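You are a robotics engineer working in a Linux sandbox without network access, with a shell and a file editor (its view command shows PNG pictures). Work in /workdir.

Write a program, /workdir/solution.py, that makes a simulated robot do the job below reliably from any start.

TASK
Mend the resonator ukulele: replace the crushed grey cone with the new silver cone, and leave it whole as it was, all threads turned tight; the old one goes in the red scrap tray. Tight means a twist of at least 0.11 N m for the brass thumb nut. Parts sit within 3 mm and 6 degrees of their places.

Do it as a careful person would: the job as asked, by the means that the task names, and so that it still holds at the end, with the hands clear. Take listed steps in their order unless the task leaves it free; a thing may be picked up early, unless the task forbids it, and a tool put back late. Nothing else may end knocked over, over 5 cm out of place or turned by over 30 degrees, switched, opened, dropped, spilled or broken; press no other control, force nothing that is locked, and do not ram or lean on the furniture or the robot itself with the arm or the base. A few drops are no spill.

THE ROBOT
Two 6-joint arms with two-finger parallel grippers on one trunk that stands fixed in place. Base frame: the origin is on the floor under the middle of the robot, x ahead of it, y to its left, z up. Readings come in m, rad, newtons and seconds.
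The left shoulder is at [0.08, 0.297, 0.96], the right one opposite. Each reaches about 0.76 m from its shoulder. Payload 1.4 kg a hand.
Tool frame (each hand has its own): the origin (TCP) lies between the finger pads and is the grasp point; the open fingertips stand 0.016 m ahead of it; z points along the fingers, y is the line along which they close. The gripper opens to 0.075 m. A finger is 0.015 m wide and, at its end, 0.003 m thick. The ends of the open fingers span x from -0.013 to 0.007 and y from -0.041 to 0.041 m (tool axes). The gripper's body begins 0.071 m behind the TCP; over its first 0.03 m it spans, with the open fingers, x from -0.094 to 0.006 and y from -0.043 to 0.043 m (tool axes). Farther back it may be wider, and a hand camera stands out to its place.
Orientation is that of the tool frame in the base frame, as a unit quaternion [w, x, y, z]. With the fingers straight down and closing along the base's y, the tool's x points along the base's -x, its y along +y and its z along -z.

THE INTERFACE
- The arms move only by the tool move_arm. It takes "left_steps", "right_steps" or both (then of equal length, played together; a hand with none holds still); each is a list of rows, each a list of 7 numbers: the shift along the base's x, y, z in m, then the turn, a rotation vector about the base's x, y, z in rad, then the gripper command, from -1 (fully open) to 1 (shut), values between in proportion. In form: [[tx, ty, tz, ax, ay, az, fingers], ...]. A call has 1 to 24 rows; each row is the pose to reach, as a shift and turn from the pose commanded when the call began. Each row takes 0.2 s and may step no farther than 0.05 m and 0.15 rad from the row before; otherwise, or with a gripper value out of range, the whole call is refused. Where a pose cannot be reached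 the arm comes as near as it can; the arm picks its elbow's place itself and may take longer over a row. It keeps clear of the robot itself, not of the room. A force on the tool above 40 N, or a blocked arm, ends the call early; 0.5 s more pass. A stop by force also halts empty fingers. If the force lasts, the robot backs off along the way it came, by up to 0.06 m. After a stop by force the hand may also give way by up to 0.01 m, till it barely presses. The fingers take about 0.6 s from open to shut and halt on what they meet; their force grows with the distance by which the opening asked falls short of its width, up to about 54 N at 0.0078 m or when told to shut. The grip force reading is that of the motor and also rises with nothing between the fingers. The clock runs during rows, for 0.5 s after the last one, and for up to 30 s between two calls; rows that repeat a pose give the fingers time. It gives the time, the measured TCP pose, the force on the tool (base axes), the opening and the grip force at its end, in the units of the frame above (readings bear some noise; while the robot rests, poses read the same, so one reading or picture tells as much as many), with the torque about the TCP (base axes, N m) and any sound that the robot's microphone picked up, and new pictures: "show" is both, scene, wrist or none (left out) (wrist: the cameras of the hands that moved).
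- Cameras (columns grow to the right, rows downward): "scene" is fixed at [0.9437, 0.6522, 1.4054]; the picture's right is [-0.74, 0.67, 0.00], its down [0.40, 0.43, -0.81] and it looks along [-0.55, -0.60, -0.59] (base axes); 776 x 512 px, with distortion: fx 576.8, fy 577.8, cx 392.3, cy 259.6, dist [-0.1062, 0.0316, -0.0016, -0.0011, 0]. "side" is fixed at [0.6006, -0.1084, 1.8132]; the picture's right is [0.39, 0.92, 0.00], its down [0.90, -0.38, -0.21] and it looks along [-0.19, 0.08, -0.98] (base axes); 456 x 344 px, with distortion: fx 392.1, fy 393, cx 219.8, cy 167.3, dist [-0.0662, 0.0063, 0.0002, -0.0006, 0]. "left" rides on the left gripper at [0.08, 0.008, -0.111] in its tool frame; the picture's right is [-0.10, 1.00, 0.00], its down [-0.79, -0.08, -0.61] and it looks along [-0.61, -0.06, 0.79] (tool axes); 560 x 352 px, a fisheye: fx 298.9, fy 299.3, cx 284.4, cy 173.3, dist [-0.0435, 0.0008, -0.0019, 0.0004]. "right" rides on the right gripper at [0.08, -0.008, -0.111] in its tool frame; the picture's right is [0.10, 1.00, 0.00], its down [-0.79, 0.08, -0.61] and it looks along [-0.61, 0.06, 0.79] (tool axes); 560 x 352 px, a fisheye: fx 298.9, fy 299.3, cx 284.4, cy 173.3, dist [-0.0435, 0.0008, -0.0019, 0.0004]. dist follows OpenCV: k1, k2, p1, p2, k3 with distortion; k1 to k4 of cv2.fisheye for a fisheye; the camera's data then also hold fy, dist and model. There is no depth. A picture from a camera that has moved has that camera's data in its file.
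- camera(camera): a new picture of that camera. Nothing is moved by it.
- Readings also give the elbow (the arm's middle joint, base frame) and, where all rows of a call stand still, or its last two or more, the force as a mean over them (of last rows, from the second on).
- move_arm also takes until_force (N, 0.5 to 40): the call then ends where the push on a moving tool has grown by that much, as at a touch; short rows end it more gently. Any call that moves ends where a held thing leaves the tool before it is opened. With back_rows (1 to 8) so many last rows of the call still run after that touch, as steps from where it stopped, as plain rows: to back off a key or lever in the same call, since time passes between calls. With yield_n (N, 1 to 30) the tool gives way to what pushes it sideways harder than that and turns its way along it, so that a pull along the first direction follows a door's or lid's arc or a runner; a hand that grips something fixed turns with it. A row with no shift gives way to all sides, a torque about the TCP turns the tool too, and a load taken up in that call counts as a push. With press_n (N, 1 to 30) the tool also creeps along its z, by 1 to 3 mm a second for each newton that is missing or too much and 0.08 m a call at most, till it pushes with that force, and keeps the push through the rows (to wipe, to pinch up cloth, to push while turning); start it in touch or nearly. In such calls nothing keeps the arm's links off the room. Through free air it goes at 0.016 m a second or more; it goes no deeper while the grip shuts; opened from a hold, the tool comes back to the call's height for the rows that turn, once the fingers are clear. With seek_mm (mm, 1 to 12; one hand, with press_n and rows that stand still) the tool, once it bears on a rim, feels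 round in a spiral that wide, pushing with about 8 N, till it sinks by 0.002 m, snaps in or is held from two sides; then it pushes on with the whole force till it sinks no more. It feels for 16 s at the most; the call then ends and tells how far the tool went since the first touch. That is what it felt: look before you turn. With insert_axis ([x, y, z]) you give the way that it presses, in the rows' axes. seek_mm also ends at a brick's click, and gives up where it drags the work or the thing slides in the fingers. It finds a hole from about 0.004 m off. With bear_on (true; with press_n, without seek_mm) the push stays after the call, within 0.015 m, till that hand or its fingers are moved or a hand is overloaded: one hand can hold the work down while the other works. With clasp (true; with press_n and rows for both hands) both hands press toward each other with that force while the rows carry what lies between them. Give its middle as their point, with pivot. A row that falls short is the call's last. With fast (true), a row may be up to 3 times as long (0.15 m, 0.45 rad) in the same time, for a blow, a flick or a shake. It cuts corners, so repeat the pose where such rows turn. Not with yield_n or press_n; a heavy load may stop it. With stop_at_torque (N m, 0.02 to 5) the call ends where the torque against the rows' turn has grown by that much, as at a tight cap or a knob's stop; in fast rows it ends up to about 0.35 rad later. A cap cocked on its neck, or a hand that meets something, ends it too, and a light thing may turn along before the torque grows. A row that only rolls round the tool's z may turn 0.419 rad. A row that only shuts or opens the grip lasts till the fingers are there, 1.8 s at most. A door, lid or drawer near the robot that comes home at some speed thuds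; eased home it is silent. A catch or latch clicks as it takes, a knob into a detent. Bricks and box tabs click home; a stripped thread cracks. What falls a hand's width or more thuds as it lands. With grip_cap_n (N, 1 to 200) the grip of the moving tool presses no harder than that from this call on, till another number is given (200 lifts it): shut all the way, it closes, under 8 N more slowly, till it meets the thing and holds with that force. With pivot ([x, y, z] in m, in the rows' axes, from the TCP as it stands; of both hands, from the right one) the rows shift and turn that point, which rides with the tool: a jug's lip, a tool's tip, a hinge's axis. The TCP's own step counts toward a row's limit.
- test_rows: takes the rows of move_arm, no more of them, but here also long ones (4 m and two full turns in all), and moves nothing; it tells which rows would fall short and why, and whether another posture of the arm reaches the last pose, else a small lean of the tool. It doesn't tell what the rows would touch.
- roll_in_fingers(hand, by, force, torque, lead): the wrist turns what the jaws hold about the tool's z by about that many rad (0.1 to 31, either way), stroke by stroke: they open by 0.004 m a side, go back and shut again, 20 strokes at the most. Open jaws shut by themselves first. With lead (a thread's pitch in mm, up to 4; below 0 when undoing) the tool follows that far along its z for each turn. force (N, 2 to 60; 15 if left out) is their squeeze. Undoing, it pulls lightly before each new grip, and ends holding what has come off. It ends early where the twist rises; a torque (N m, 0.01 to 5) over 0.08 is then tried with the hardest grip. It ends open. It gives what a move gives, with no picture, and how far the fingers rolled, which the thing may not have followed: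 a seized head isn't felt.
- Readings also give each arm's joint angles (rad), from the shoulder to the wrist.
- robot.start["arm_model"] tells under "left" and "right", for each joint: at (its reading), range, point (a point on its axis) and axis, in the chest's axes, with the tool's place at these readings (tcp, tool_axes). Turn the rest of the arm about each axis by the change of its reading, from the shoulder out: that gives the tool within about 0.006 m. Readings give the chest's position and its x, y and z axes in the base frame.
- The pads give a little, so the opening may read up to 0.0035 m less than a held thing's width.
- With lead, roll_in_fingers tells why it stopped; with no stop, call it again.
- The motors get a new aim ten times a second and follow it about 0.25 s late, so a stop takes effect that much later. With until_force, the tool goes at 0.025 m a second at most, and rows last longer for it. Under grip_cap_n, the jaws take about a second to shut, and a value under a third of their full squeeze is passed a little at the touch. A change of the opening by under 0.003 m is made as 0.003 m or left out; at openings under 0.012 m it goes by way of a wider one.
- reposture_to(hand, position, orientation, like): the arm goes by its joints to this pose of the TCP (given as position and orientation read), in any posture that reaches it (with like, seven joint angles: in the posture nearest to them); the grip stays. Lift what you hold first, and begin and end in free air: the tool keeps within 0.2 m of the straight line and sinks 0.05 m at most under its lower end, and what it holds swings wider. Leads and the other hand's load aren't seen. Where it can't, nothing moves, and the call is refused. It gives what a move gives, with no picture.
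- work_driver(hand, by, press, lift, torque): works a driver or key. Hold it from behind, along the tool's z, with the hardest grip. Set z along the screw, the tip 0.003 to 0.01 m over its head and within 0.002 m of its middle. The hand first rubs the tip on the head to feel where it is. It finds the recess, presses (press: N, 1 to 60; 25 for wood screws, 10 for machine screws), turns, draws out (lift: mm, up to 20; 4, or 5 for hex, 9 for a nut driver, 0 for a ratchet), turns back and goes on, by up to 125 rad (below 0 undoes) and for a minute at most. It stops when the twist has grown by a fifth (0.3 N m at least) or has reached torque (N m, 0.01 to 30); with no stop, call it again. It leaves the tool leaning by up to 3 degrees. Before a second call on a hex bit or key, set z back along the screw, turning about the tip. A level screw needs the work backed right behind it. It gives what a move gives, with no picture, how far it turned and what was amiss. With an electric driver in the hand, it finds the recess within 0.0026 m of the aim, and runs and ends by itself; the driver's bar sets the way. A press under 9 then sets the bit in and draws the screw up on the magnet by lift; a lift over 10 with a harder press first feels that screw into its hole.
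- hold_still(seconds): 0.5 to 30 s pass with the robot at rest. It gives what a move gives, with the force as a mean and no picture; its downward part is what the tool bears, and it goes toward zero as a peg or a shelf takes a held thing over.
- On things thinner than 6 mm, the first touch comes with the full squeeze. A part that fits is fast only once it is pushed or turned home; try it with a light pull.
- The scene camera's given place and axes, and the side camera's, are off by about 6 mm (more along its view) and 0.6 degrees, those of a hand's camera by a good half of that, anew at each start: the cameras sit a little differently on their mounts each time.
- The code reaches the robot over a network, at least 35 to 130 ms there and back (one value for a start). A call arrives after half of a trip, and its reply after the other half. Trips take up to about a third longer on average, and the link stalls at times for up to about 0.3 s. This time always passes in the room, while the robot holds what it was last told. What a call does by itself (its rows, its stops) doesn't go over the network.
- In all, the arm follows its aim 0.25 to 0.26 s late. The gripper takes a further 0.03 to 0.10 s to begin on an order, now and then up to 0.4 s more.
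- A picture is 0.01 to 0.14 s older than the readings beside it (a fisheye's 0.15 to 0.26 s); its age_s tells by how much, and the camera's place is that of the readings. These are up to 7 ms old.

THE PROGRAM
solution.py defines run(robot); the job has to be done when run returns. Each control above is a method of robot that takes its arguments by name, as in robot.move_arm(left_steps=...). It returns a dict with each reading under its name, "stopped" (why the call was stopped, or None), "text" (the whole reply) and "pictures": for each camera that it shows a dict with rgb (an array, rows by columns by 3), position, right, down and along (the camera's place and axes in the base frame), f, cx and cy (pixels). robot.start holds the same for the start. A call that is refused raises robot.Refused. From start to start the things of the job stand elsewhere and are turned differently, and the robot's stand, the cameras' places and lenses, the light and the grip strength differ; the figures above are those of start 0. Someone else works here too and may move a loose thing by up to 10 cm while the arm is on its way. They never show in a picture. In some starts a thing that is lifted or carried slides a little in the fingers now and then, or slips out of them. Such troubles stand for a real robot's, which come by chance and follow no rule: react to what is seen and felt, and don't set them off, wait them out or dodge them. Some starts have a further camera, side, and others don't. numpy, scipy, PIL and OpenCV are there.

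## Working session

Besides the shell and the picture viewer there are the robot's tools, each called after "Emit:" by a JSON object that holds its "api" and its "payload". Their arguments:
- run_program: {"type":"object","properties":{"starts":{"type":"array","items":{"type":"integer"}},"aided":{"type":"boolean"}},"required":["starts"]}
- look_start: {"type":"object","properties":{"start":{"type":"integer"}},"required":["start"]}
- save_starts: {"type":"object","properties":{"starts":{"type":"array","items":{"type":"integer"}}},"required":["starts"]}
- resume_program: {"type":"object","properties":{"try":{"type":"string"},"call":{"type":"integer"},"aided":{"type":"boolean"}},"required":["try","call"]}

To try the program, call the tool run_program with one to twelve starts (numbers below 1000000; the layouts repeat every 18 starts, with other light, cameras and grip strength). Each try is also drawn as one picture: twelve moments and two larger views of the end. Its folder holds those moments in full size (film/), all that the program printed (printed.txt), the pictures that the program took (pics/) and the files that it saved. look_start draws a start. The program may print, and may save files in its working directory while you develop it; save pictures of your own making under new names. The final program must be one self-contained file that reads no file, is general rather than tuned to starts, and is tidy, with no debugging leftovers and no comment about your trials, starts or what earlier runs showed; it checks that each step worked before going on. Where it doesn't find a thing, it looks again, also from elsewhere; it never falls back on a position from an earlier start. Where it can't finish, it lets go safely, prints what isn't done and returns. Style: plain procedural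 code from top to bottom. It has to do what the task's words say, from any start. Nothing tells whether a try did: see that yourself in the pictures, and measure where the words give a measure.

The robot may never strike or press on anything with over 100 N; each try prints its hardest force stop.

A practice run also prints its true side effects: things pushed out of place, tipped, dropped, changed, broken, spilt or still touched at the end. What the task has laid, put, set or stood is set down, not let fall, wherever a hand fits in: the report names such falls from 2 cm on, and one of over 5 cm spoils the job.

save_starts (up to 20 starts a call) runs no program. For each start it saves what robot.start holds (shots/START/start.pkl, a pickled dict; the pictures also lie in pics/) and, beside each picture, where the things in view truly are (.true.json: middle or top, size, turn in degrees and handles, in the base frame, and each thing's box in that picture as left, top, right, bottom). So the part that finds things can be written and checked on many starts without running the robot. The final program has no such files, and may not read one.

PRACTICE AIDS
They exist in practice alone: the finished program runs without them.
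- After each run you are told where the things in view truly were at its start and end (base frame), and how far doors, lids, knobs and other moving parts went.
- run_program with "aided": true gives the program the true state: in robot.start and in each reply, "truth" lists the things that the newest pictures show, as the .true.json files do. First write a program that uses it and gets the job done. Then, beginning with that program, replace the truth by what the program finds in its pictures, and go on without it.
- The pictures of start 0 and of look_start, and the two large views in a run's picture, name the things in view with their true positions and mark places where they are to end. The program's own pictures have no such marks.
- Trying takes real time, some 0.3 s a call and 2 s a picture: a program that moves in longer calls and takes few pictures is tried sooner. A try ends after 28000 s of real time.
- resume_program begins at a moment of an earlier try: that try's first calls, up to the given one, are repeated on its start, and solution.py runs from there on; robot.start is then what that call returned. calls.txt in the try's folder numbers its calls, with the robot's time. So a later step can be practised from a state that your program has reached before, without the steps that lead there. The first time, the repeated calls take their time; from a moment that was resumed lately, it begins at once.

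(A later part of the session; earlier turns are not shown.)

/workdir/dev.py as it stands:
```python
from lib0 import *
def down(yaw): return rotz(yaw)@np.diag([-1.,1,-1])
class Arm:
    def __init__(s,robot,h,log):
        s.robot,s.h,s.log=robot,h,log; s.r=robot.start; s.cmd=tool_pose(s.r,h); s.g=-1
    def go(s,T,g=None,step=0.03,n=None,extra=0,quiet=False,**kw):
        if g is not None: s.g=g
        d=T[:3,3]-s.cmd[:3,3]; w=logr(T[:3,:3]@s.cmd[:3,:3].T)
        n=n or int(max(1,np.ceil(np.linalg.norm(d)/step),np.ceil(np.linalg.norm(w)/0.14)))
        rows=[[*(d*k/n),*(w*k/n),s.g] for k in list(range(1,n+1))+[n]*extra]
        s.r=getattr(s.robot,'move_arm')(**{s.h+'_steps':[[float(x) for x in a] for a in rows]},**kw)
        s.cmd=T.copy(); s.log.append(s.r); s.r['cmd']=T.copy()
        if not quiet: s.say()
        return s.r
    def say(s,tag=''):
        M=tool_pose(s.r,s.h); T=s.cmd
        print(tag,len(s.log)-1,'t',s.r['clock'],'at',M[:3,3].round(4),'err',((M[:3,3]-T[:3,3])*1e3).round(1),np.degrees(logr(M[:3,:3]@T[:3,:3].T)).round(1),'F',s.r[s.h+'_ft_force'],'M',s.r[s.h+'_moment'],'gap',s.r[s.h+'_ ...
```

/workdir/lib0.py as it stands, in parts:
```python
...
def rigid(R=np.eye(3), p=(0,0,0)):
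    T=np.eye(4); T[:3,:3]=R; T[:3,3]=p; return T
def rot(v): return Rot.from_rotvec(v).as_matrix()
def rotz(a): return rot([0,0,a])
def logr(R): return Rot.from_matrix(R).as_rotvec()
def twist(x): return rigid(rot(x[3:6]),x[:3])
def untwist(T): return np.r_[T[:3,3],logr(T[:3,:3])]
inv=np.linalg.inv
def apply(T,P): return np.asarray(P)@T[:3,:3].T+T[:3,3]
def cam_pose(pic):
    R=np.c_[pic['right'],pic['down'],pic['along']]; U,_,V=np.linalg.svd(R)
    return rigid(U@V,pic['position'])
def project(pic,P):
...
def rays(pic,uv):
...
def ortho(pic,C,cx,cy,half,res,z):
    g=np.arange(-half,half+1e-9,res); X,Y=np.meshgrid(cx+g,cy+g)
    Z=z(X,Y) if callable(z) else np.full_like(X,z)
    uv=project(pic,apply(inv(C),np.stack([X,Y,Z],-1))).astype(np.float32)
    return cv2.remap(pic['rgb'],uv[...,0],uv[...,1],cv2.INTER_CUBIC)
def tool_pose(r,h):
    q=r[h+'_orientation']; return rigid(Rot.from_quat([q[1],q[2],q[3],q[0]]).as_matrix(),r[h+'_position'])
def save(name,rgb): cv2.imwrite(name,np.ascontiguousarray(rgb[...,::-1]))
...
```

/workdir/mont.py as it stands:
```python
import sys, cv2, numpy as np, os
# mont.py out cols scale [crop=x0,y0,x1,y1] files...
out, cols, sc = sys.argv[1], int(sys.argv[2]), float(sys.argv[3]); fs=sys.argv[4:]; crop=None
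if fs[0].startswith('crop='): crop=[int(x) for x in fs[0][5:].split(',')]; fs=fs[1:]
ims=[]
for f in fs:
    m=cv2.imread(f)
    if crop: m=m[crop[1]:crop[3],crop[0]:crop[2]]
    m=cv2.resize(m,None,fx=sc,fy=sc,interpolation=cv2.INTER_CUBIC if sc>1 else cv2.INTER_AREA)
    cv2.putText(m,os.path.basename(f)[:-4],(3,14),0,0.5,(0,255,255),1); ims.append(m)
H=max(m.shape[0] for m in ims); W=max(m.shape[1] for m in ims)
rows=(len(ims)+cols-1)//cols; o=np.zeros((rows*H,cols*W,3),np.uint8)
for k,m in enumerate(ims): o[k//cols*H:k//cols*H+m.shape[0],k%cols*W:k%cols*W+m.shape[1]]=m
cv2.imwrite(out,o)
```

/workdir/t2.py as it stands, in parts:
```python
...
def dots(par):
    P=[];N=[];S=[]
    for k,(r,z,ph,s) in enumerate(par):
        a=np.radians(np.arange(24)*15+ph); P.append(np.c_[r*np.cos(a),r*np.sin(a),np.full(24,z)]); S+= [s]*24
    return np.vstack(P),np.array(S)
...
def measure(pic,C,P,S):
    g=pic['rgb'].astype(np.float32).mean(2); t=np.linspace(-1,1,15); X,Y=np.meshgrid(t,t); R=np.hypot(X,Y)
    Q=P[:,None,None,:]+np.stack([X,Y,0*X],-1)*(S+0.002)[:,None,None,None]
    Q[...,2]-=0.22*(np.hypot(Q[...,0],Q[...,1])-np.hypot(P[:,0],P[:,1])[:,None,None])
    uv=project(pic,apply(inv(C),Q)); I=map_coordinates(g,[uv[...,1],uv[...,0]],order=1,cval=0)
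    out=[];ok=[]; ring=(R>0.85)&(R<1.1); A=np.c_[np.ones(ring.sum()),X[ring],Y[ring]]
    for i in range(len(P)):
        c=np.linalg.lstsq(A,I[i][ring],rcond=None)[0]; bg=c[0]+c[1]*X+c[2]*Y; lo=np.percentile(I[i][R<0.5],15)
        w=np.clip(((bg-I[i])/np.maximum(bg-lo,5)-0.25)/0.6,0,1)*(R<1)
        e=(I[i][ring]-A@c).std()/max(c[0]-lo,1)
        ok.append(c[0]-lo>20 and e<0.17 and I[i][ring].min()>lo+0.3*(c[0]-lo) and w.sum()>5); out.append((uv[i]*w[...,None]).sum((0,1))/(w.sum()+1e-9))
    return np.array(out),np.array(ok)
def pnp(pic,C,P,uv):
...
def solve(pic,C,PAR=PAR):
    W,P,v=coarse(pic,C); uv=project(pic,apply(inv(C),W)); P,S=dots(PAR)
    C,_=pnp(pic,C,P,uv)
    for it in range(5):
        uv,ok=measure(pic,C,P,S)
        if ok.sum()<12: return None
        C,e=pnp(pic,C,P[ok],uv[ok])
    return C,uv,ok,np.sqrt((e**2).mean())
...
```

```bash
cd /workdir; cat > t3.py <<'E'
from t2 import *
D=[d for d in pickle.load(open('dots.pkl','rb'))][::2]
L=pickle.load(open('runs/004_start3/log.pkl','rb')); pics={'004_start3':L[1]['pictures']['left'],'004_start10':pickle.load(open('runs/004_start10/log.pkl','rb'))[1]['pictures']['left']}
def par(x): return [(0.0615,0.003,0,0.0035),(x[0],x[1],x[4],0.0028),(x[2],x[3],x[5],0.002)]
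def f(x):
    P,S=dots(par(x)); o=[]
    for i,(run,k,C,uv,ok,e) in enumerate(D):
        o.append((project(pics[run],apply(inv(twist(x[6+6*i:12+6*i])@C),P[ok]))-uv[ok]).ravel())
    return np.concatenate(o)
x0=np.r_[0.0505,0.0055,0.04,0.008,7.5,0,np.zeros(6*len(D))]
s=least_squares(f,x0,loss='soft_l1',f_scale=0.2,x_scale='jac',max_nfev=25); print((s.x[:4]*1e3).round(2),s.x[4:6],np.sqrt((s.fun**2).mean()))
P,S=dots(par(s.x)); E=np.zeros((72,3));n=np.zeros(72)
# free points
Cs=[twist(s.x[6+6*i:12+6*i])@d[2] for i,d in enumerate(D)]
for j in range(72):
    A=np.zeros((3,3));b=np.zeros(3);c=0
    for C,d in zip(Cs,D):
        if d[4][j]:
            r=C[:3,:3]@rays(pics[d[0]],d[3][j]); M=np.eye(3)-np.outer(r,r); A+=M; b+=M@C[:3,3]; c+=1
    if c>4: print(j,c,((np.linalg.solve(A,b)-P[j])*1e3).round(2),end=' | ')
E
python3 t3.py
```

```text
[50.01  5.59 39.43  7.97] [7.5055 0.025 ] 0.17705430726369392
0 23 [-0.02 -0.    0.02] | 1 25 [-0.04 -0.04  0.05] | 2 26 [-0.04 -0.05  0.07] | 3 26 [-0.   -0.01  0.04] | 4 24 [ 0.06  0.01 -0.06] | 5 25 [-0.01 -0.01 -0.01] | 6 27 [ 0.02 -0.01 -0.05] | 7 26 [ 0.03  0.06 -0.09] | 8 22 [ 0.    0.06 -0.08] | 9 21 [-0.06 -0.04  0.07] | 10 22 [-0.02  0.05 -0.06] | 11 29 [-0.03  0.01 -0.04] | 12 30 [-0.04  0.01 -0.02] | 13 29 [-0.03  0.    0.03] | 14 30 [-0.02 -0.01  0.03] | 15 30 [ 0.02  0.01 -0.09] | 16 31 [ 0.02  0.01 -0.01] | 17 33 [0.   0.02 0.02] | 18 29 [0.01 0.04 0.  ] | 19 27 [-0.    0.02  0.  ] | 20 28 [-0.02  0.01  0.03] | 21 26 [0.   0.02 0.01] | 22 23 [-0.01  0.02  0.01] | 23 20 [-0.04 -0.02  0.09] | 24 29 [-0.02 -0.02  0.02] | 25 26 [-0.02 -0.05  0.04] | 26 26 [ 0.02 -0.01 -0.02] | 27 27 [ 0.02  0.01 -0.04] | 28 13 [ 0.17  0.32 -0.22] | 30 6 [ 0.17 -0.94  0.13] | 31 25 [-0.12 -0.21  0.31] | 32 26 [-0.03 -0.06  0.1 ] | 33 25 [-0.01 -0.01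  0.02] | 34 22 [ 0.01  0.02 -0.  ] | 35 29 [-0.02 -0.01  0.01] | 36 33 [ 0.01 -0.01  0.02] | 37 31 [-0.    0.    0.03] | 38 32 [0.01 0.01 0.03] | 39 33 [ 0.02  0.   -0.01] | 40 33 [ 0.04  0.01 -0.04] | 41 9 [-0.29 -0.73  1.08] | 42 14 [-0.15 -0.81 -0.02] | 43 26 [-0.01 -0.02  0.14] | 44 27 [-0.02  0.03  0.03] | 45 23 [-0.01  0.01  0.03] | 46 23 [-0.04 -0.    0.03] | 47 27 [-0.02  0.    0.02] | 48 30 [-0.01 -0.01  0.  ] | 49 31 [ 0.01  0.01 -0.02] | 50 31 [ 0.04  0.01 -0.03] | 51 30 [ 0.01  0.02 -0.05] | 52 16 [ 0.04 -0.59  0.84] | 55 25 [ 0.01 -0.1   0.19] | 56 33 [-0.    0.    0.01] | 57 32 [-0.02 -0.01  0.04] | 58 32 [ 0.   -0.01  0.03] | 59 32 [ 0.    0.01 -0.02] | 60 32 [-0.01 -0.01  0.01] | 61 32 [-0.01 -0.01 -0.03] | 62 32 [-0.01  0.01  0.  ] | 63 33 [ 0.   -0.01  0.01] | 64 33 [ 0.03 -0.01 -0.11] | 65 21 [ 0.01 -0.02  0.06] | 68 23 [ 0.01  0.06 -0.09] | 69 30 [-0.03  0.03  0.01] | 70 30 [-0.02 -0.01  0.01] | 71 31 [ 0.   -0.   -0.02] | 
```

```bash
cd /workdir; sed -i 's/^PAR=.*/PAR=[(0.0615,0.003,0,0.0035),(0.05001,0.00559,7.5,0.0028),(0.03943,0.00797,0,0.002)]/' t2.py
sed -i 's/^    return np.array(out),np.array(ok)/    ok=np.array(ok); ok[(abs(P[:,0])<0.021)\&(np.hypot(P[:,0],P[:,1])<0.055)]=False\n    return np.array(out),ok/' t2.py; python3 t2.py >/dev/null
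cat > t4.py <<'E'
from lib0 import *
D=pickle.load(open('dots.pkl','rb'))
J=[0,1,3,4,5,6]
def fk(m,q):
    T=np.eye(4); ax=[];pt=[]
    for j in J:
        a=np.array(m['axis'][j]); a/=np.linalg.norm(a); p=np.array(m['point'][j])+[0,0,0.96]
        ax.append(T[:3,:3]@a); pt.append(apply(T,p)); R=rot(a*(q[j]-m['at'][j])); T=T@rigid(R,p-R@p)
    U,_,V=np.linalg.svd(np.array(m['tool_axes']).T)
    return T@rigid(U@V,np.array(m['tcp'])+[0,0,0.96]),np.array(ax),np.array(pt)
for run,B in (('004_start3',rigid(rotz(np.radians(-81)),[0.45,0.145,0.8])),('004_start10',rigid(rotz(np.radians(-74)),[0.356,0.138,0.8]))):
    L=pickle.load(open(f'runs/{run}/log.pkl','rb')); m=L[0]['arm_model']['left']
    S=[(L[d[1]],d[2],L[d[1]-1]) for d in D if d[0]==run]
    dd=np.array([untwist(inv(tool_pose(r,'left'))@fk(m,r['left_joint angles'])[0]) for r,C,_ in S]); print('fk-read',dd.mean(0)*1e3,dd.std(0)*1e3)
    Xs=np.array([untwist(inv(tool_pose(r,'left'))@cam_pose(r['pictures']['left'])) for r,C,_ in S]); print('X',Xs.mean(0)*1e3,Xs.std(0)*1e3)
    X=twist(Xs.mean(0))
    for mode in ('cam','tool'):
      for extra in (0,1,2):
        def f(x):
            o=[]; Bx=B@twist([x[0],x[1],x[2],0,0,x[3]])
            for r,C,rp in S:
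                q=np.array(r['left_joint angles']); T,ax,pt=fk(m,q); dq=x[4:10].copy()
                if extra>0:
                    dq+=x[17:23]*np.sign((q-np.array(rp['left_joint angles']))[J])
                if extra>1:
                    com=apply(T,[-0.044,0,-0.1]); tau=np.einsum('ij,ij->i',ax,np.cross(com-pt,[0,0,-1])); dq[1:5]+=x[23:27]*tau[1:5]
                E=np.eye(4)
                for a,p,d in zip(ax,pt,dq): R=rot(a*d); E=E@rigid(R,p-R@p)
                Cr=cam_pose(r['pictures']['left']) if mode=='cam' else tool_pose(r,'left')@X
                Ct=E@Cr@twist(x[10:16]); Cs=C.copy(); Cs[:3,3]*=1+x[16]
                W=Bx@Cs; pt0=apply(inv(Cs),[0,0,0])
                o.append(np.r_[(apply(Ct,pt0)-Bx[:3,3])/0.0003,logr(Ct[:3,:3]@W[:3,:3].T)/0.002])
            return np.r_[np.concatenate(o),x[:3]/0.0005,x[3]/0.008,x[4:10]/0.04,x[10:13]/0.003,x[13:16]/0.006,x[16]/0.03,x[17:23]/0.005,x[23:27]/0.1]
        s=least_squares(f,np.zeros(27),x_scale='jac'); e=s.fun[:6*len(S)].reshape(-1,6)
        print(mode,extra,'rms mm',(e[:,:3].std(0)*0.3).round(2),'deg',np.degrees(e[:,3:].std(0)*0.002).round(2))
        x=s.x; print('   B',(x[:4]*1e3).round(1),'dq',np.degrees(x[4:10]).round(2),'X',(x[10:13]*1e3).round(1),np.degrees(x[13:16]).round(2),'scale',x[16].round(4),'bl',np.degrees(x[17:23]).round(2),'g',x[23:].round(3))
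E
python3 t4.py
```

```text
fk-read [ 0.0226  0.0388  0.0033 -0.1033  0.4535 -0.0049] [0.299  0.2401 0.2228 0.768  1.1683 1.3223]
X [  79.7396    7.6404 -109.4185 -496.8673 -547.8349 1601.8677] [0.2981 0.3685 0.1535 0.806  1.0401 0.7653]
cam 0 rms mm [0.57 0.99 0.42] deg [0.08 0.1  0.14]
   B [-2.6 -4.3  0.2 -1.7] dq [-0.2   0.78 -0.02  1.08  0.36 -1.53] X [  3.1   0.9 -14.7] [-0.44  0.36  0.34] scale 0.0477 bl [0. 0. 0. 0. 0. 0.] g [0. 0. 0. 0.]
cam 1 rms mm [0.44 0.65 0.31] deg [0.08 0.08 0.08]
   B [-1.8 -3.   0.2 -5.8] dq [-0.2   1.12 -0.64  1.35  0.37 -1.85] X [  2.9   0.8 -13.8] [-0.42  0.41  0.27] scale 0.0446 bl [-0.12 -0.05 -0.01 -0.05 -0.08 -0.02] g [0. 0. 0. 0.]
cam 2 rms mm [0.37 0.64 0.24] deg [0.09 0.05 0.08]
   B [-1.2 -2.  -0.3 -2.6] dq [-0.21  2.75 -1.15  1.55  0.33 -1.69] X [  2.9   0.4 -13.5] [-0.43  0.45  0.28] scale 0.0445 bl [-0.12 -0.03 -0.   -0.04 -0.09 -0.02] g [-0.056 -0.001  0.184 -0.154]
tool 0 rms mm [0.56 0.98 0.36] deg [0.09 0.12 0.15]
   B [-2.4 -3.9  0.2 -4.5] dq [-0.19  0.75  0.1   0.96  0.36 -1.69] X [  3.2   1.4 -14.4] [-0.41  0.37  0.33] scale 0.0465 bl [0. 0. 0. 0. 0. 0.] g [0. 0. 0. 0.]
tool 1 rms mm [0.41 0.64 0.27] deg [0.09 0.1  0.09]
   B [-1.6 -2.6  0.2 -8.6] dq [-0.19  1.08 -0.52  1.23  0.37 -2.  ] X [  3.    1.3 -13.5] [-0.39  0.41  0.27] scale 0.0433 bl [-0.11 -0.05 -0.02 -0.07 -0.08 -0.01] g [0. 0. 0. 0.]
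tool 2 rms mm [0.34 0.64 0.2 ] deg [0.09 0.06 0.09]
   B [-1.1 -1.7 -0.3 -5.5] dq [-0.2   2.49 -0.88  1.45  0.33 -1.84] X [  3.    0.8 -13. ] [-0.4   0.45  0.28] scale 0.0433 bl [-0.11 -0.04 -0.01 -0.06 -0.09 -0.01] g [-0.049 -0.009  0.192 -0.115]
fk-read [-0.0892  0.0122  0.0189  0.1956  0.2502 -0.1021] [0.2542 0.2019 0.1778 1.1063 1.1616 1.4813]
X [  80.8089    7.7929 -110.9251 -495.8771 -546.7842 1603.1345] [0.2671 0.3591 0.1745 1.4852 0.9418 0.8108]
cam 0 rms mm [0.58 0.79 0.39] deg [0.09 0.11 0.15]
   B [-2.5 -2.5  0.5 -0.8] dq [-0.14  0.91 -0.39  1.13  0.95 -1.84] X [2.3 5.  1.4] [-0.31  0.18  0.19] scale 0.0518 bl [0. 0. 0. 0. 0. 0.] g [0. 0. 0. 0.]
cam 1 rms mm [0.41 0.56 0.33] deg [0.07 0.09 0.09]
   B [-1.5 -1.5  0.6 -1.2] dq [-0.12  1.15 -0.85  1.32  0.96 -1.86] X [2.4 4.8 2. ] [-0.29  0.17  0.17] scale 0.0504 bl [-0.12 -0.04  0.   -0.04 -0.03 -0.04] g [0. 0. 0. 0.]
cam 2 rms mm [0.4  0.56 0.28] deg [0.08 0.08 0.09]
   B [-0.9 -0.9  0.2 -0.4] dq [-0.12  1.63 -0.7   1.59  0.96 -1.81] X [2.4 4.  2.3] [-0.3   0.17  0.16] scale 0.0534 bl [-0.12 -0.04  0.   -0.04 -0.03 -0.04] g [-0.02  -0.04   0.164  0.047]
tool 0 rms mm [0.53 0.74 0.4 ] deg [0.1  0.12 0.16]
   B [-2.5 -2.5  0.4 -1.5] dq [-0.12  0.88 -0.16  0.96  1.04 -1.83] X [2.4 5.7 1.4] [-0.34  0.12  0.16] scale 0.0507 bl [0. 0. 0. 0. 0. 0.] g [0. 0. 0. 0.]
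tool 1 rms mm [0.39 0.51 0.35] deg [0.09 0.1  0.11]
   B [-1.5 -1.5  0.5 -1.8] dq [-0.1   1.11 -0.61  1.15  1.04 -1.87] X [2.4 5.5 2. ] [-0.32  0.12  0.13] scale 0.0493 bl [-0.12 -0.04  0.   -0.04 -0.03 -0.05] g [0. 0. 0. 0.]
tool 2 rms mm [0.39 0.49 0.27] deg [0.1  0.08 0.1 ]
   B [-0.8 -0.7  0.2 -1.8] dq [-0.1   1.64 -0.15  1.48  1.05 -1.87] X [2.4 4.7 2.2] [-0.33  0.12  0.12] scale 0.0536 bl [-0.12 -0.03  0.   -0.03 -0.02 -0.05] g [-0.021 -0.068  0.173  0.068]
```

View /workdir/v/left0.png

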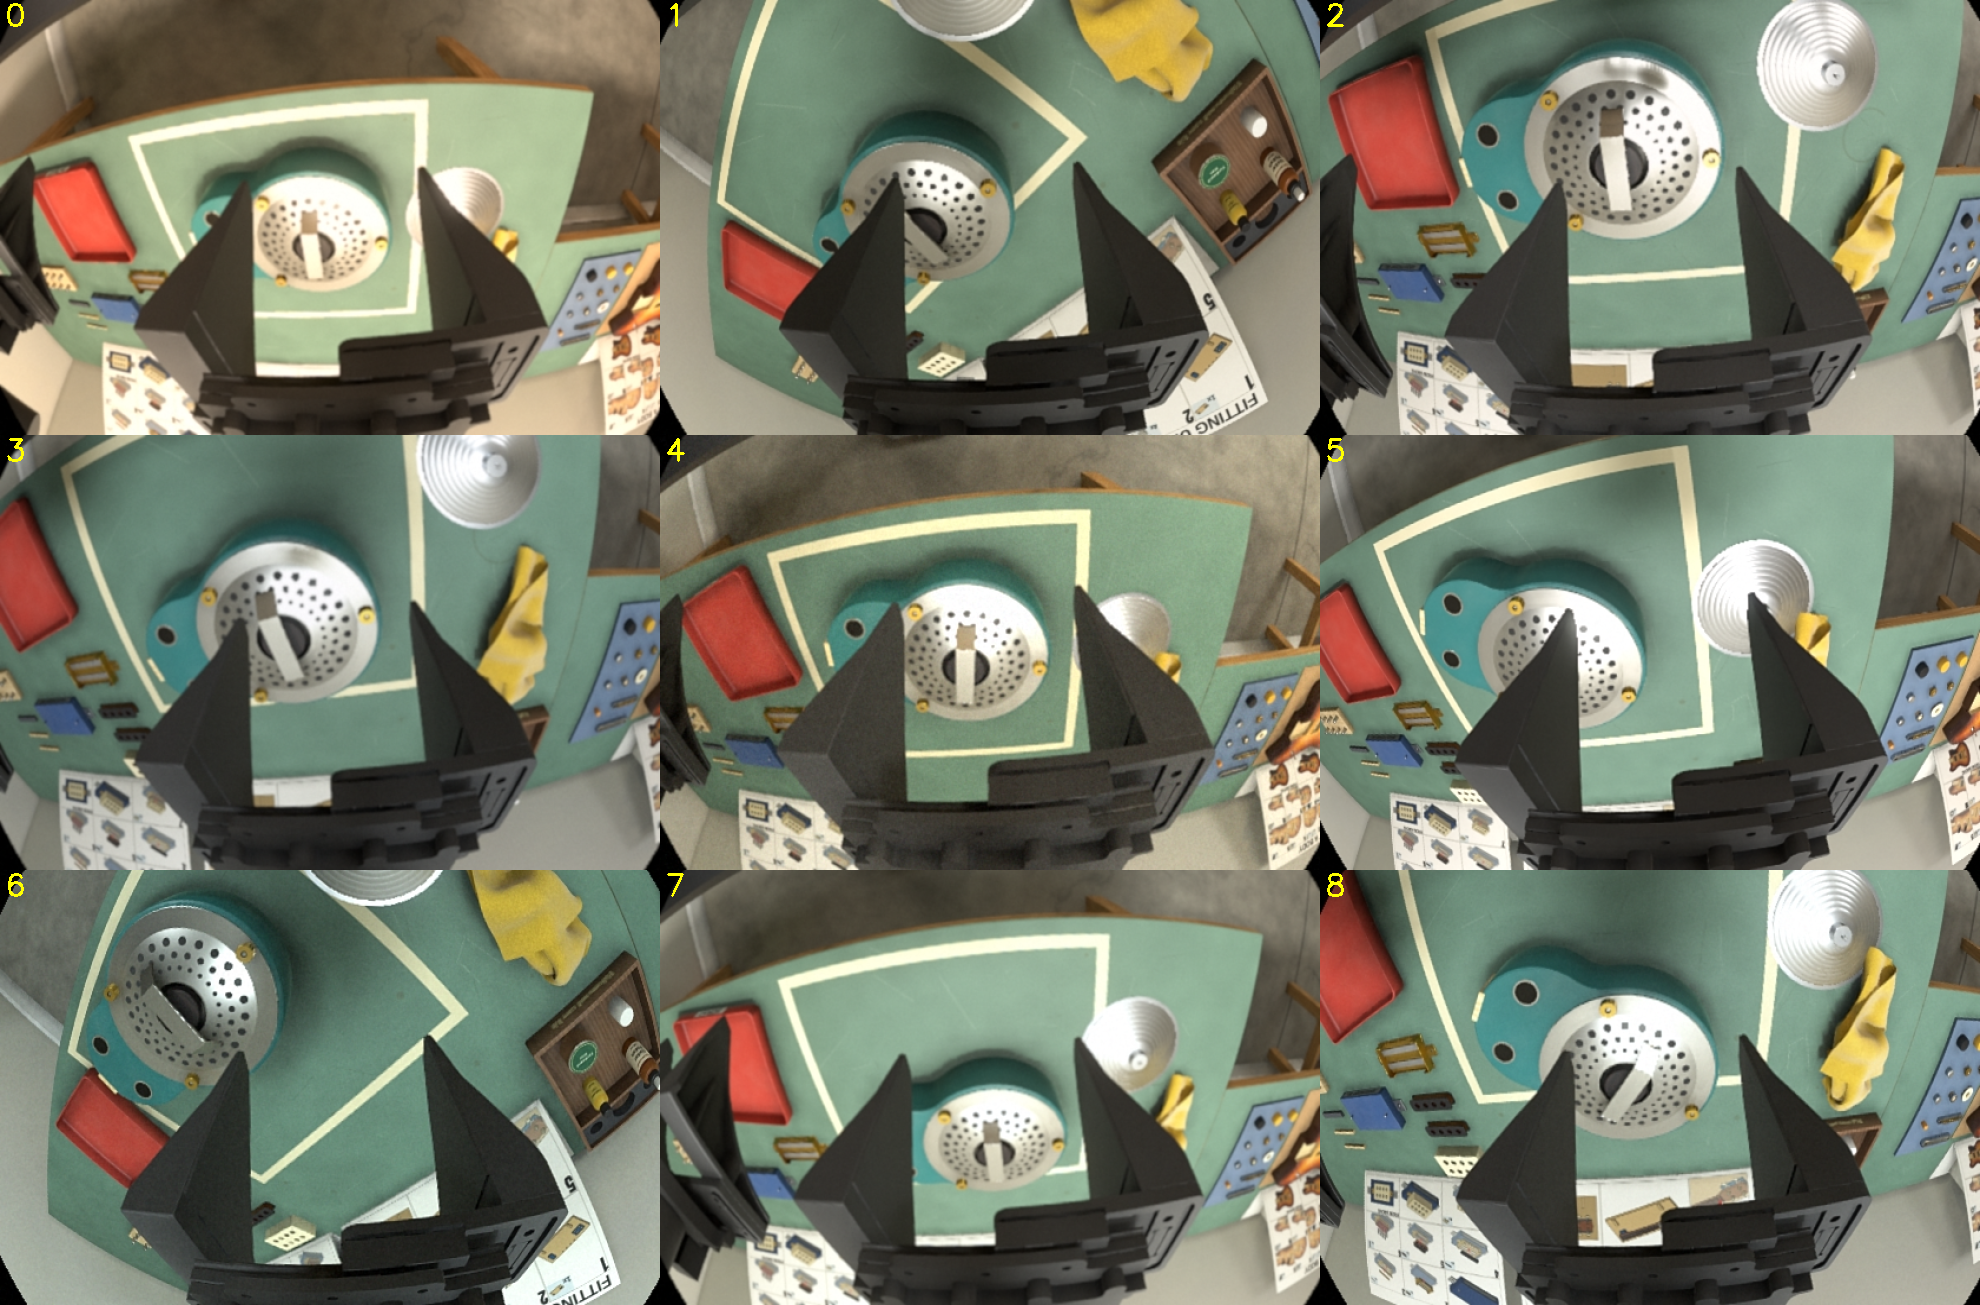

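```bash
cd /workdir; cat > meas.py <<'E'
from lib0 import *
from scipy.ndimage import map_coordinates
def circle(c,r,n=48,a0=0,a1=360):
    a=np.radians(a0+(a1-a0)*(np.arange(n)+0.5)/n); N=np.c_[np.cos(a),np.sin(a),0*a]; return np.array(c)+r*N,N
def line(p,q,N,n=12):
    t=(np.arange(n)+0.5)[:,None]/n; return np.array(p)*(1-t)+np.array(q)*t,np.tile(np.array(N,float),(n,1))
def chan(pic,kind):
    a=pic['rgb'].astype(np.float32); R,G,B=a[...,0],a[...,1],a[...,2]
    return {'L':(R+G+B)/3,'green':G-R,'yellow':(R+G)/2-B,'teal':B-R}[kind]
def edges(pic,C,P,N,kind,sign,w=3):
    Ci=inv(C); Tn=np.cross([0,0,1],N)
    uv=project(pic,apply(Ci,P)); t=project(pic,apply(Ci,P+1e-4*Tn))-uv; n=np.c_[t[:,1],-t[:,0]]; n/=np.linalg.norm(n,axis=1,keepdims=True)
    n*=np.sign(np.einsum('ij,ij->i',n,project(pic,apply(Ci,P+1e-4*N))-uv))[:,None]
    s=np.arange(-w-1,w+1.01,0.25); Q=uv[:,None]+n[:,None]*s[None,:,None]
    I=map_coordinates(cv2.GaussianBlur(chan(pic,kind),(0,0),0.6),[Q[...,1],Q[...,0]],order=3,cval=np.nan,prefilter=True) if 0 else map_coordinates(cv2.GaussianBlur(chan(pic,kind),(0,0),0.6),[Q[...,1],Q[...,0]],order=1,cval=np.nan)
    g=(I[:,8:]-I[:,:-8]); g=np.abs(g) if sign==0 else g*sign; g=np.nan_to_num(g,nan=0); s=s[4:-4]
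    k=g.argmax(1); i=np.arange(len(k)); ok=(k>0)&(k<len(s)-1); k=np.clip(k,1,len(s)-2)
    a,b,c=g[i,k-1],g[i,k],g[i,k+1]; d=s[k]+0.25*np.clip(0.5*(a-c)/(a-2*b+c-1e-9),-1,1)
    return uv+n*d[:,None],n,b*ok
def fit(views,model,x0,kind,sign,thr=12,name='',ws=(5,3,2)):
    x=np.array(x0,float)
    for w in ws:
        obs=[]
        for pic,C in views:
            P,N=model(x); q,n,s=edges(pic,C,P,N,kind,sign,w); obs.append((q,n,s>thr))
        def f(x):
            P,_=model(x); return np.concatenate([np.einsum('ij,ij->i',project(pic,apply(inv(C),P))-q,n)[ok] for (pic,C),(q,n,ok) in zip(views,obs)])
        s=least_squares(f,x,loss='cauchy',f_scale=0.4,x_scale=1e-3); x=s.x
    print(name,(x*1e3).round(2),len(s.fun),'mad',np.median(abs(s.fun)).round(2)); return x
E
cat > t5.py <<'E'
from meas import *
D=pickle.load(open('dots.pkl','rb')); V=[]
for run in ('004_start3','004_start10'):
    L=pickle.load(open(f'runs/{run}/log.pkl','rb'))
    for d in D:
        if d[0]==run and d[4].sum()>40:
            C=d[2].copy(); C[:3,3]*=1.045; V.append((L[d[1]]['pictures']['left'],C))
fit(V,lambda x:circle([x[0],x[1],x[2]],x[3],90),[0,0,0,0.0945],'green',1,name='rim')
fit(V,lambda x:circle([x[0],x[1],x[2]],x[3],90),[0,0,0,0.0945],'L',0,name='rimL')
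fit(V,lambda x:circle([x[0],x[1],x[2]],x[3],90),[0,0,0,0.074],'L',0,name='inner')
fit(V,lambda x:circle([x[0],x[1],x[2]],x[3],90),[0,0,0.012,0.026],'L',1,name='hole')
for s in (1,-1):
    fit(V,lambda x:circle([x[0],x[1],x[2]],x[3],24),[0.125,s*0.04,-0.002,0.011],'L',1,name='sound',ws=(10,5,3,2))
for c in ([-0.085,0],[0.055,0.065],[0.055,-0.065]):
    fit(V,lambda x:circle([x[0],x[1],x[2]],x[3],24),[*c,0.009,0.008],'yellow',-1,name='nut',ws=(4,3,2))
    fit(V,lambda x:circle([x[0],x[1],x[2]],x[3],12),[*c,0.009,0.003],'yellow',1,name='nuthole',ws=(3,2))
for s in (1,-1):
    fit(V,lambda x:line([x[0],-0.025,x[1]],[x[0],0.025,x[1]],[s,0,0]),[s*0.01,0.027],'L',0,name='strap')
ims=[np.median([ortho(p,C,0.04,0,0.15,0.0003,z) for p,C in V],axis=0).astype(np.uint8) for z in (-0.002,0.009)]
save('v/a.png',np.hstack(ims)[130:870])
pickle.dump(V,open('V.pkl','wb'))
E
python3 t5.py
```

```text
rim [ 0.04  0.12 -0.05 95.08] 3936 mad 0.22
rimL [ 0.   -0.03  0.67 94.46] 4164 mad 0.23
inner [-0.03  0.04  0.61 74.92] 3101 mad 0.17
hole [ 0.02 -0.01 10.26 27.82] 4061 mad 0.2
sound [130.38  37.99  -1.05  10.81] 991 mad 0.18
sound [130.2  -38.22  -0.89  10.87] 1067 mad 0.19
nut [-85.53   0.04   8.77   7.79] 956 mad 0.23
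nuthole [-85.39  -0.03   9.28   2.26] 556 mad 0.23
nut [54.91 65.46  9.    7.71] 1243 mad 0.21
nuthole [54.92 65.43  9.22  2.44] 622 mad 0.16
nut [ 54.88 -65.39   8.93   7.76] 974 mad 0.21
nuthole [ 54.72 -65.4    9.43   2.39] 586 mad 0.2
strap [10.14 27.34] 685 mad 0.24
strap [-10.22  27.02] 716 mad 0.3
```

View /workdir/v/a.png

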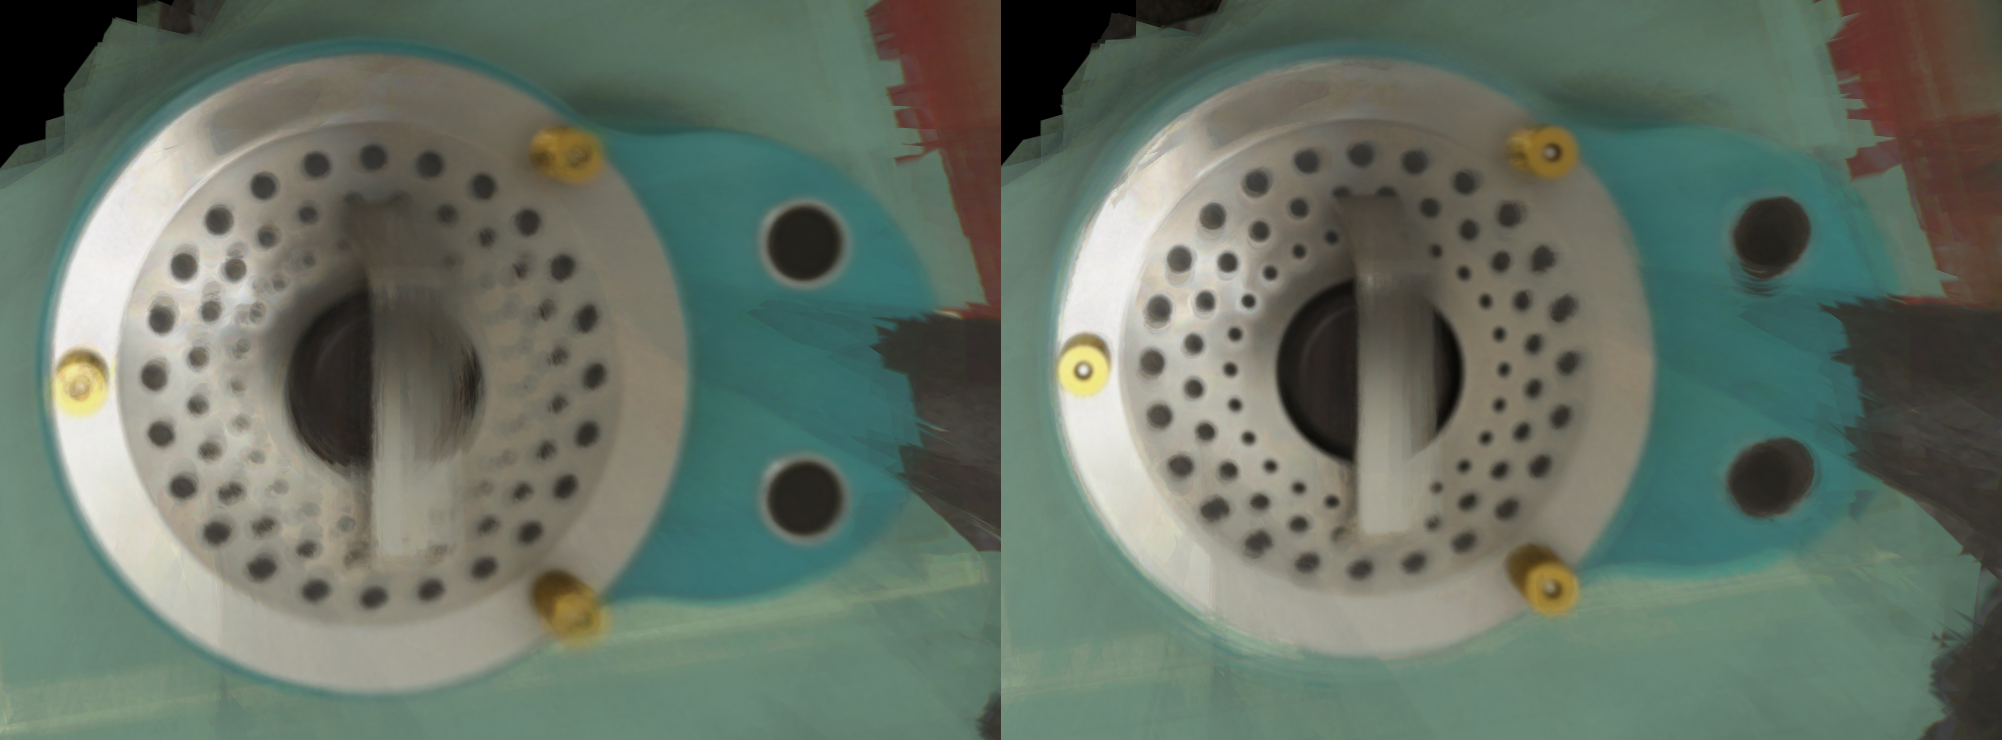

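```bash
cd /workdir
cat > solution.py <<'E'
import sys; sys.path.insert(0,'/workdir')
from dev import *
def run(robot):
    log=[robot.start]; A=Arm(robot,'left',log); B=Arm(robot,'right',log)
    A.go(rigid(down(0),[0.3,0.2,0.87]),quiet=True)
    A.go(rigid(down(0),[0.33,-0.0,0.80]),quiet=True) if 0 else None
    for g in (-1,-0.6,-0.2,0.2,0.55,1):
        A.go(rigid(down(-1.2),[0.29,0.03,0.84]),g=g,extra=5,show='wrist') if g==-1 and B.go(rigid(down(0),[0.3,-0.25,0.95])) else A.go(A.cmd,g=g,extra=5,show='wrist')
    A.go(rigid(down(0),[0.33,0.03,0.87]),g=-0.2)
    B.go(rigid(rot([0.5,0,0])@down(1.57),[0.33,-0.12,0.86]),extra=3,show='wrist')
    for yaw in (0.5,-0.5,-1.0,-1.57):
        A.go(rigid(down(yaw),[0.33,0.0,0.87]),extra=3); log.append(robot.camera(camera='right'))
    pickle.dump(log,open('log.pkl','wb'))
E
```

```text
(no output)
```

Emit:
{"api": "run_program", "payload": {"starts": [3]}}

```text
start 3: the program ran to its end; ended at 29 s after 18 calls; force stops 0; side effects: none; picture: runs/005_start3/film.png
truly, at the start (base frame, m): teal resonator ukulele body middle [0.456, 0.108, 0.774], turned -81.0 degrees; new silver cone middle [0.311, 0.375, 0.758], turned -96.0 degrees; round wooden bridge middle [0.45, 0.145, 0.813], turned -81.0 degrees; silver cover plate middle [0.45, 0.145, 0.813], turned -81.0 degrees; brass thumb nut middle [0.437, 0.229, 0.805], turned -81.0 degrees; brass thumb nut middle [0.523, 0.101, 0.805], turned -81.0 degrees; brass thumb nut middle [0.394, 0.082, 0.805], turned -81.0 degrees; crushed grey cone middle [0.45, 0.145, 0.792], turned -81.0 degrees; scrap top [0.32, -0.267, 0.744], turned -82.0 degrees; red scrap tray middle [0.32, -0.267, 0.754], turned -82.0 degrees; brass baseplate middle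 [0.5, -0.202, 0.747], turned -90.0 degrees; polishing cloth middle [0.544, 0.43, 0.76], its own corners [[0.553, 0.39, 0.741], [0.618, 0.45, 0.741], [0.565, 0.371, 0.765], [0.422, 0.464, 0.741]], 22% lying open; wound coil middle [0.585, -0.192, 0.746], turned -90.0 degrees
truly, at the end (base frame, m): teal resonator ukulele body middle [0.456, 0.108, 0.774], turned -81.0 degrees; new silver cone middle [0.311, 0.375, 0.758], turned -96.0 degrees; round wooden bridge middle [0.45, 0.145, 0.813], turned -81.0 degrees; silver cover plate middle [0.45, 0.145, 0.813], turned -81.0 degrees; brass thumb nut middle [0.437, 0.229, 0.805], turned -81.0 degrees; brass thumb nut middle [0.523, 0.101, 0.805], turned -81.0 degrees; brass thumb nut middle [0.394, 0.082, 0.805], turned -81.0 degrees; crushed grey cone middle [0.45, 0.145, 0.792], turned -81.0 degrees; scrap top [0.32, -0.267, 0.744], turned -82.0 degrees; red scrap tray middle [0.32, -0.267, 0.754], turned -82.0 degrees; brass baseplate middle [0.5, -0.202, 0.747], turned -90.0 degrees; wound coil middle [0.585, -0.192, 0.746], turned -90.0 degrees; wound coil middle [0.643, -0.192, 0.746], turned -90.0 degrees; cream pickup cover middle [0.72, -0.197, 0.752], turned -90.0 degrees; steel pole piece middle [0.484, -0.491, 0.759], turned -90.0 degrees; steel pole piece middle [0.52, -0.491, 0.759], turned -90.0 degrees
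 2 t 3.4 at [ 0.297  -0.2515  0.9499] err [-3.  -1.5 -0.1] [-0.5  0.3 -0.2] F [2.1, -0.4, 0.6] M [-0.01, 0.01, -0.02] gap 0.075 0.2 
 3 t 6.7 at [0.2908 0.0264 0.8397] err [ 0.8 -3.6 -0.3] [-0.2 -0.3  0.1] F [-0.5, 1.4, -0.3] M [0.05, 0.0, -0.01] gap 0.075 0.1 
 4 t 8.7 at [0.2918 0.0265 0.8403] err [ 1.8 -3.5  0.3] [-0.1 -0.2  0.3] F [-0.5, 1.1, 0.4] M [-0.01, -0.02, -0.02] gap 0.06 0.0 
 5 t 10.7 at [0.2908 0.0271 0.8394] err [ 0.8 -2.9 -0.6] [-0.1 -0.1  0.1] F [0.2, -0.7, -1.0] M [-0.03, -0.01, 0.03] gap 0.0451 0.0 
 6 t 12.5 at [0.2907 0.027  0.8394] err [ 0.7 -3.  -0.6] [-0.1 -0.1  0.1] F [-0.7, 0.2, 0.0] M [0.02, 0.04, -0.01] gap 0.0299 0.1 
 7 t 14.5 at [0.2907 0.0269 0.8394] err [ 0.7 -3.1 -0.6] [-0.1 -0.1  0.1] F [0.2, 0.5, 0.5] M [0.0, 0.04, -0.03] gap 0.017 0.1 
 8 t 16.5 at [0.2906 0.0269 0.8394] err [ 0.6 -3.1 -0.6] [-0.1 -0.1  0.1] F [0.1, 0.6, -0.1] M [0.02, 0.0, -0.02] gap 0.0 41.5 
 9 t 18.9 at [0.3297 0.0293 0.8676] err [-0.3 -0.7 -2.4] [ 0.1 -0.2 -0.5] F [-0.4, -0.3, -0.8] M [0.04, -0.02, -0.04] gap 0.0445 0.1 
 10 t 22.4 at [ 0.3306 -0.1215  0.862 ] err [ 0.6 -1.5  2. ] [-0.3  0.2 -0.2] F [-0.5, 0.0, -0.7] M [-0.05, -0.02, 0.01] gap 0.075 0.0 
 11 t 24.4 at [ 0.3294 -0.0001  0.8698] err [-0.6 -0.1 -0.2] [ 0.  -0.1 -0.3] F [1.9, -1.6, -0.2] M [0.0, 0.01, -0.01] gap 0.0445 0.1 
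 13 t 26.7 at [0.3303 0.0001 0.8712] err [0.3 0.1 1.2] [-0.2 -0.3  5.9] F [-0.8, 0.5, 0.1] M [-0.02, 0.0, -0.02] gap 0.0445 0.2 
 15 t 27.6 at [0.3305 0.0002 0.8709] err [0.5 0.2 0.9] [-0.3 -0.3 34.6] F [-1.5, 0.9, 0.6] M [-0.04, 0.0, 0.03] gap 0.0445 0.0 
 17 t 28.4 at [0.3305 0.0002 0.8709] err [0.5 0.2 0.9] [-0.3 -0.2 67.2] F [0.2, 1.0, -0.1] M [-0.01, 0.04, 0.02] gap 0.0445 0.0
```

```bash
cd /workdir; P=runs/005_start3/pics; ls $P | grep png | tr '\n' ' '; python3 mont.py v/a.png 3 2.4 crop=150,110,420,310 $(ls $P/*_left.png | sed -n '2p;4p;7p') ; python3 mont.py v/b.png 3 1.15 $(ls $P/*_right.png | sed -n '2,4p'); python3 -c "
import cv2,numpy as np
a=cv2.imread('v/a.png');b=cv2.imread('v/b.png'); a=(255*(a/255)**0.6).astype('uint8'); cv2.imwrite('v/a.png',np.vstack([a[:,:b.shape[1]],b]))"
```

```text
000_left.png 000_right.png 000_scene.png 000_side.png 003_left.png 005_left.png 006_left.png 007_left.png 009_left.png 010_left.png 013_right.png 016_right.png 018_right.png 020_right.png 022_right.png 
```

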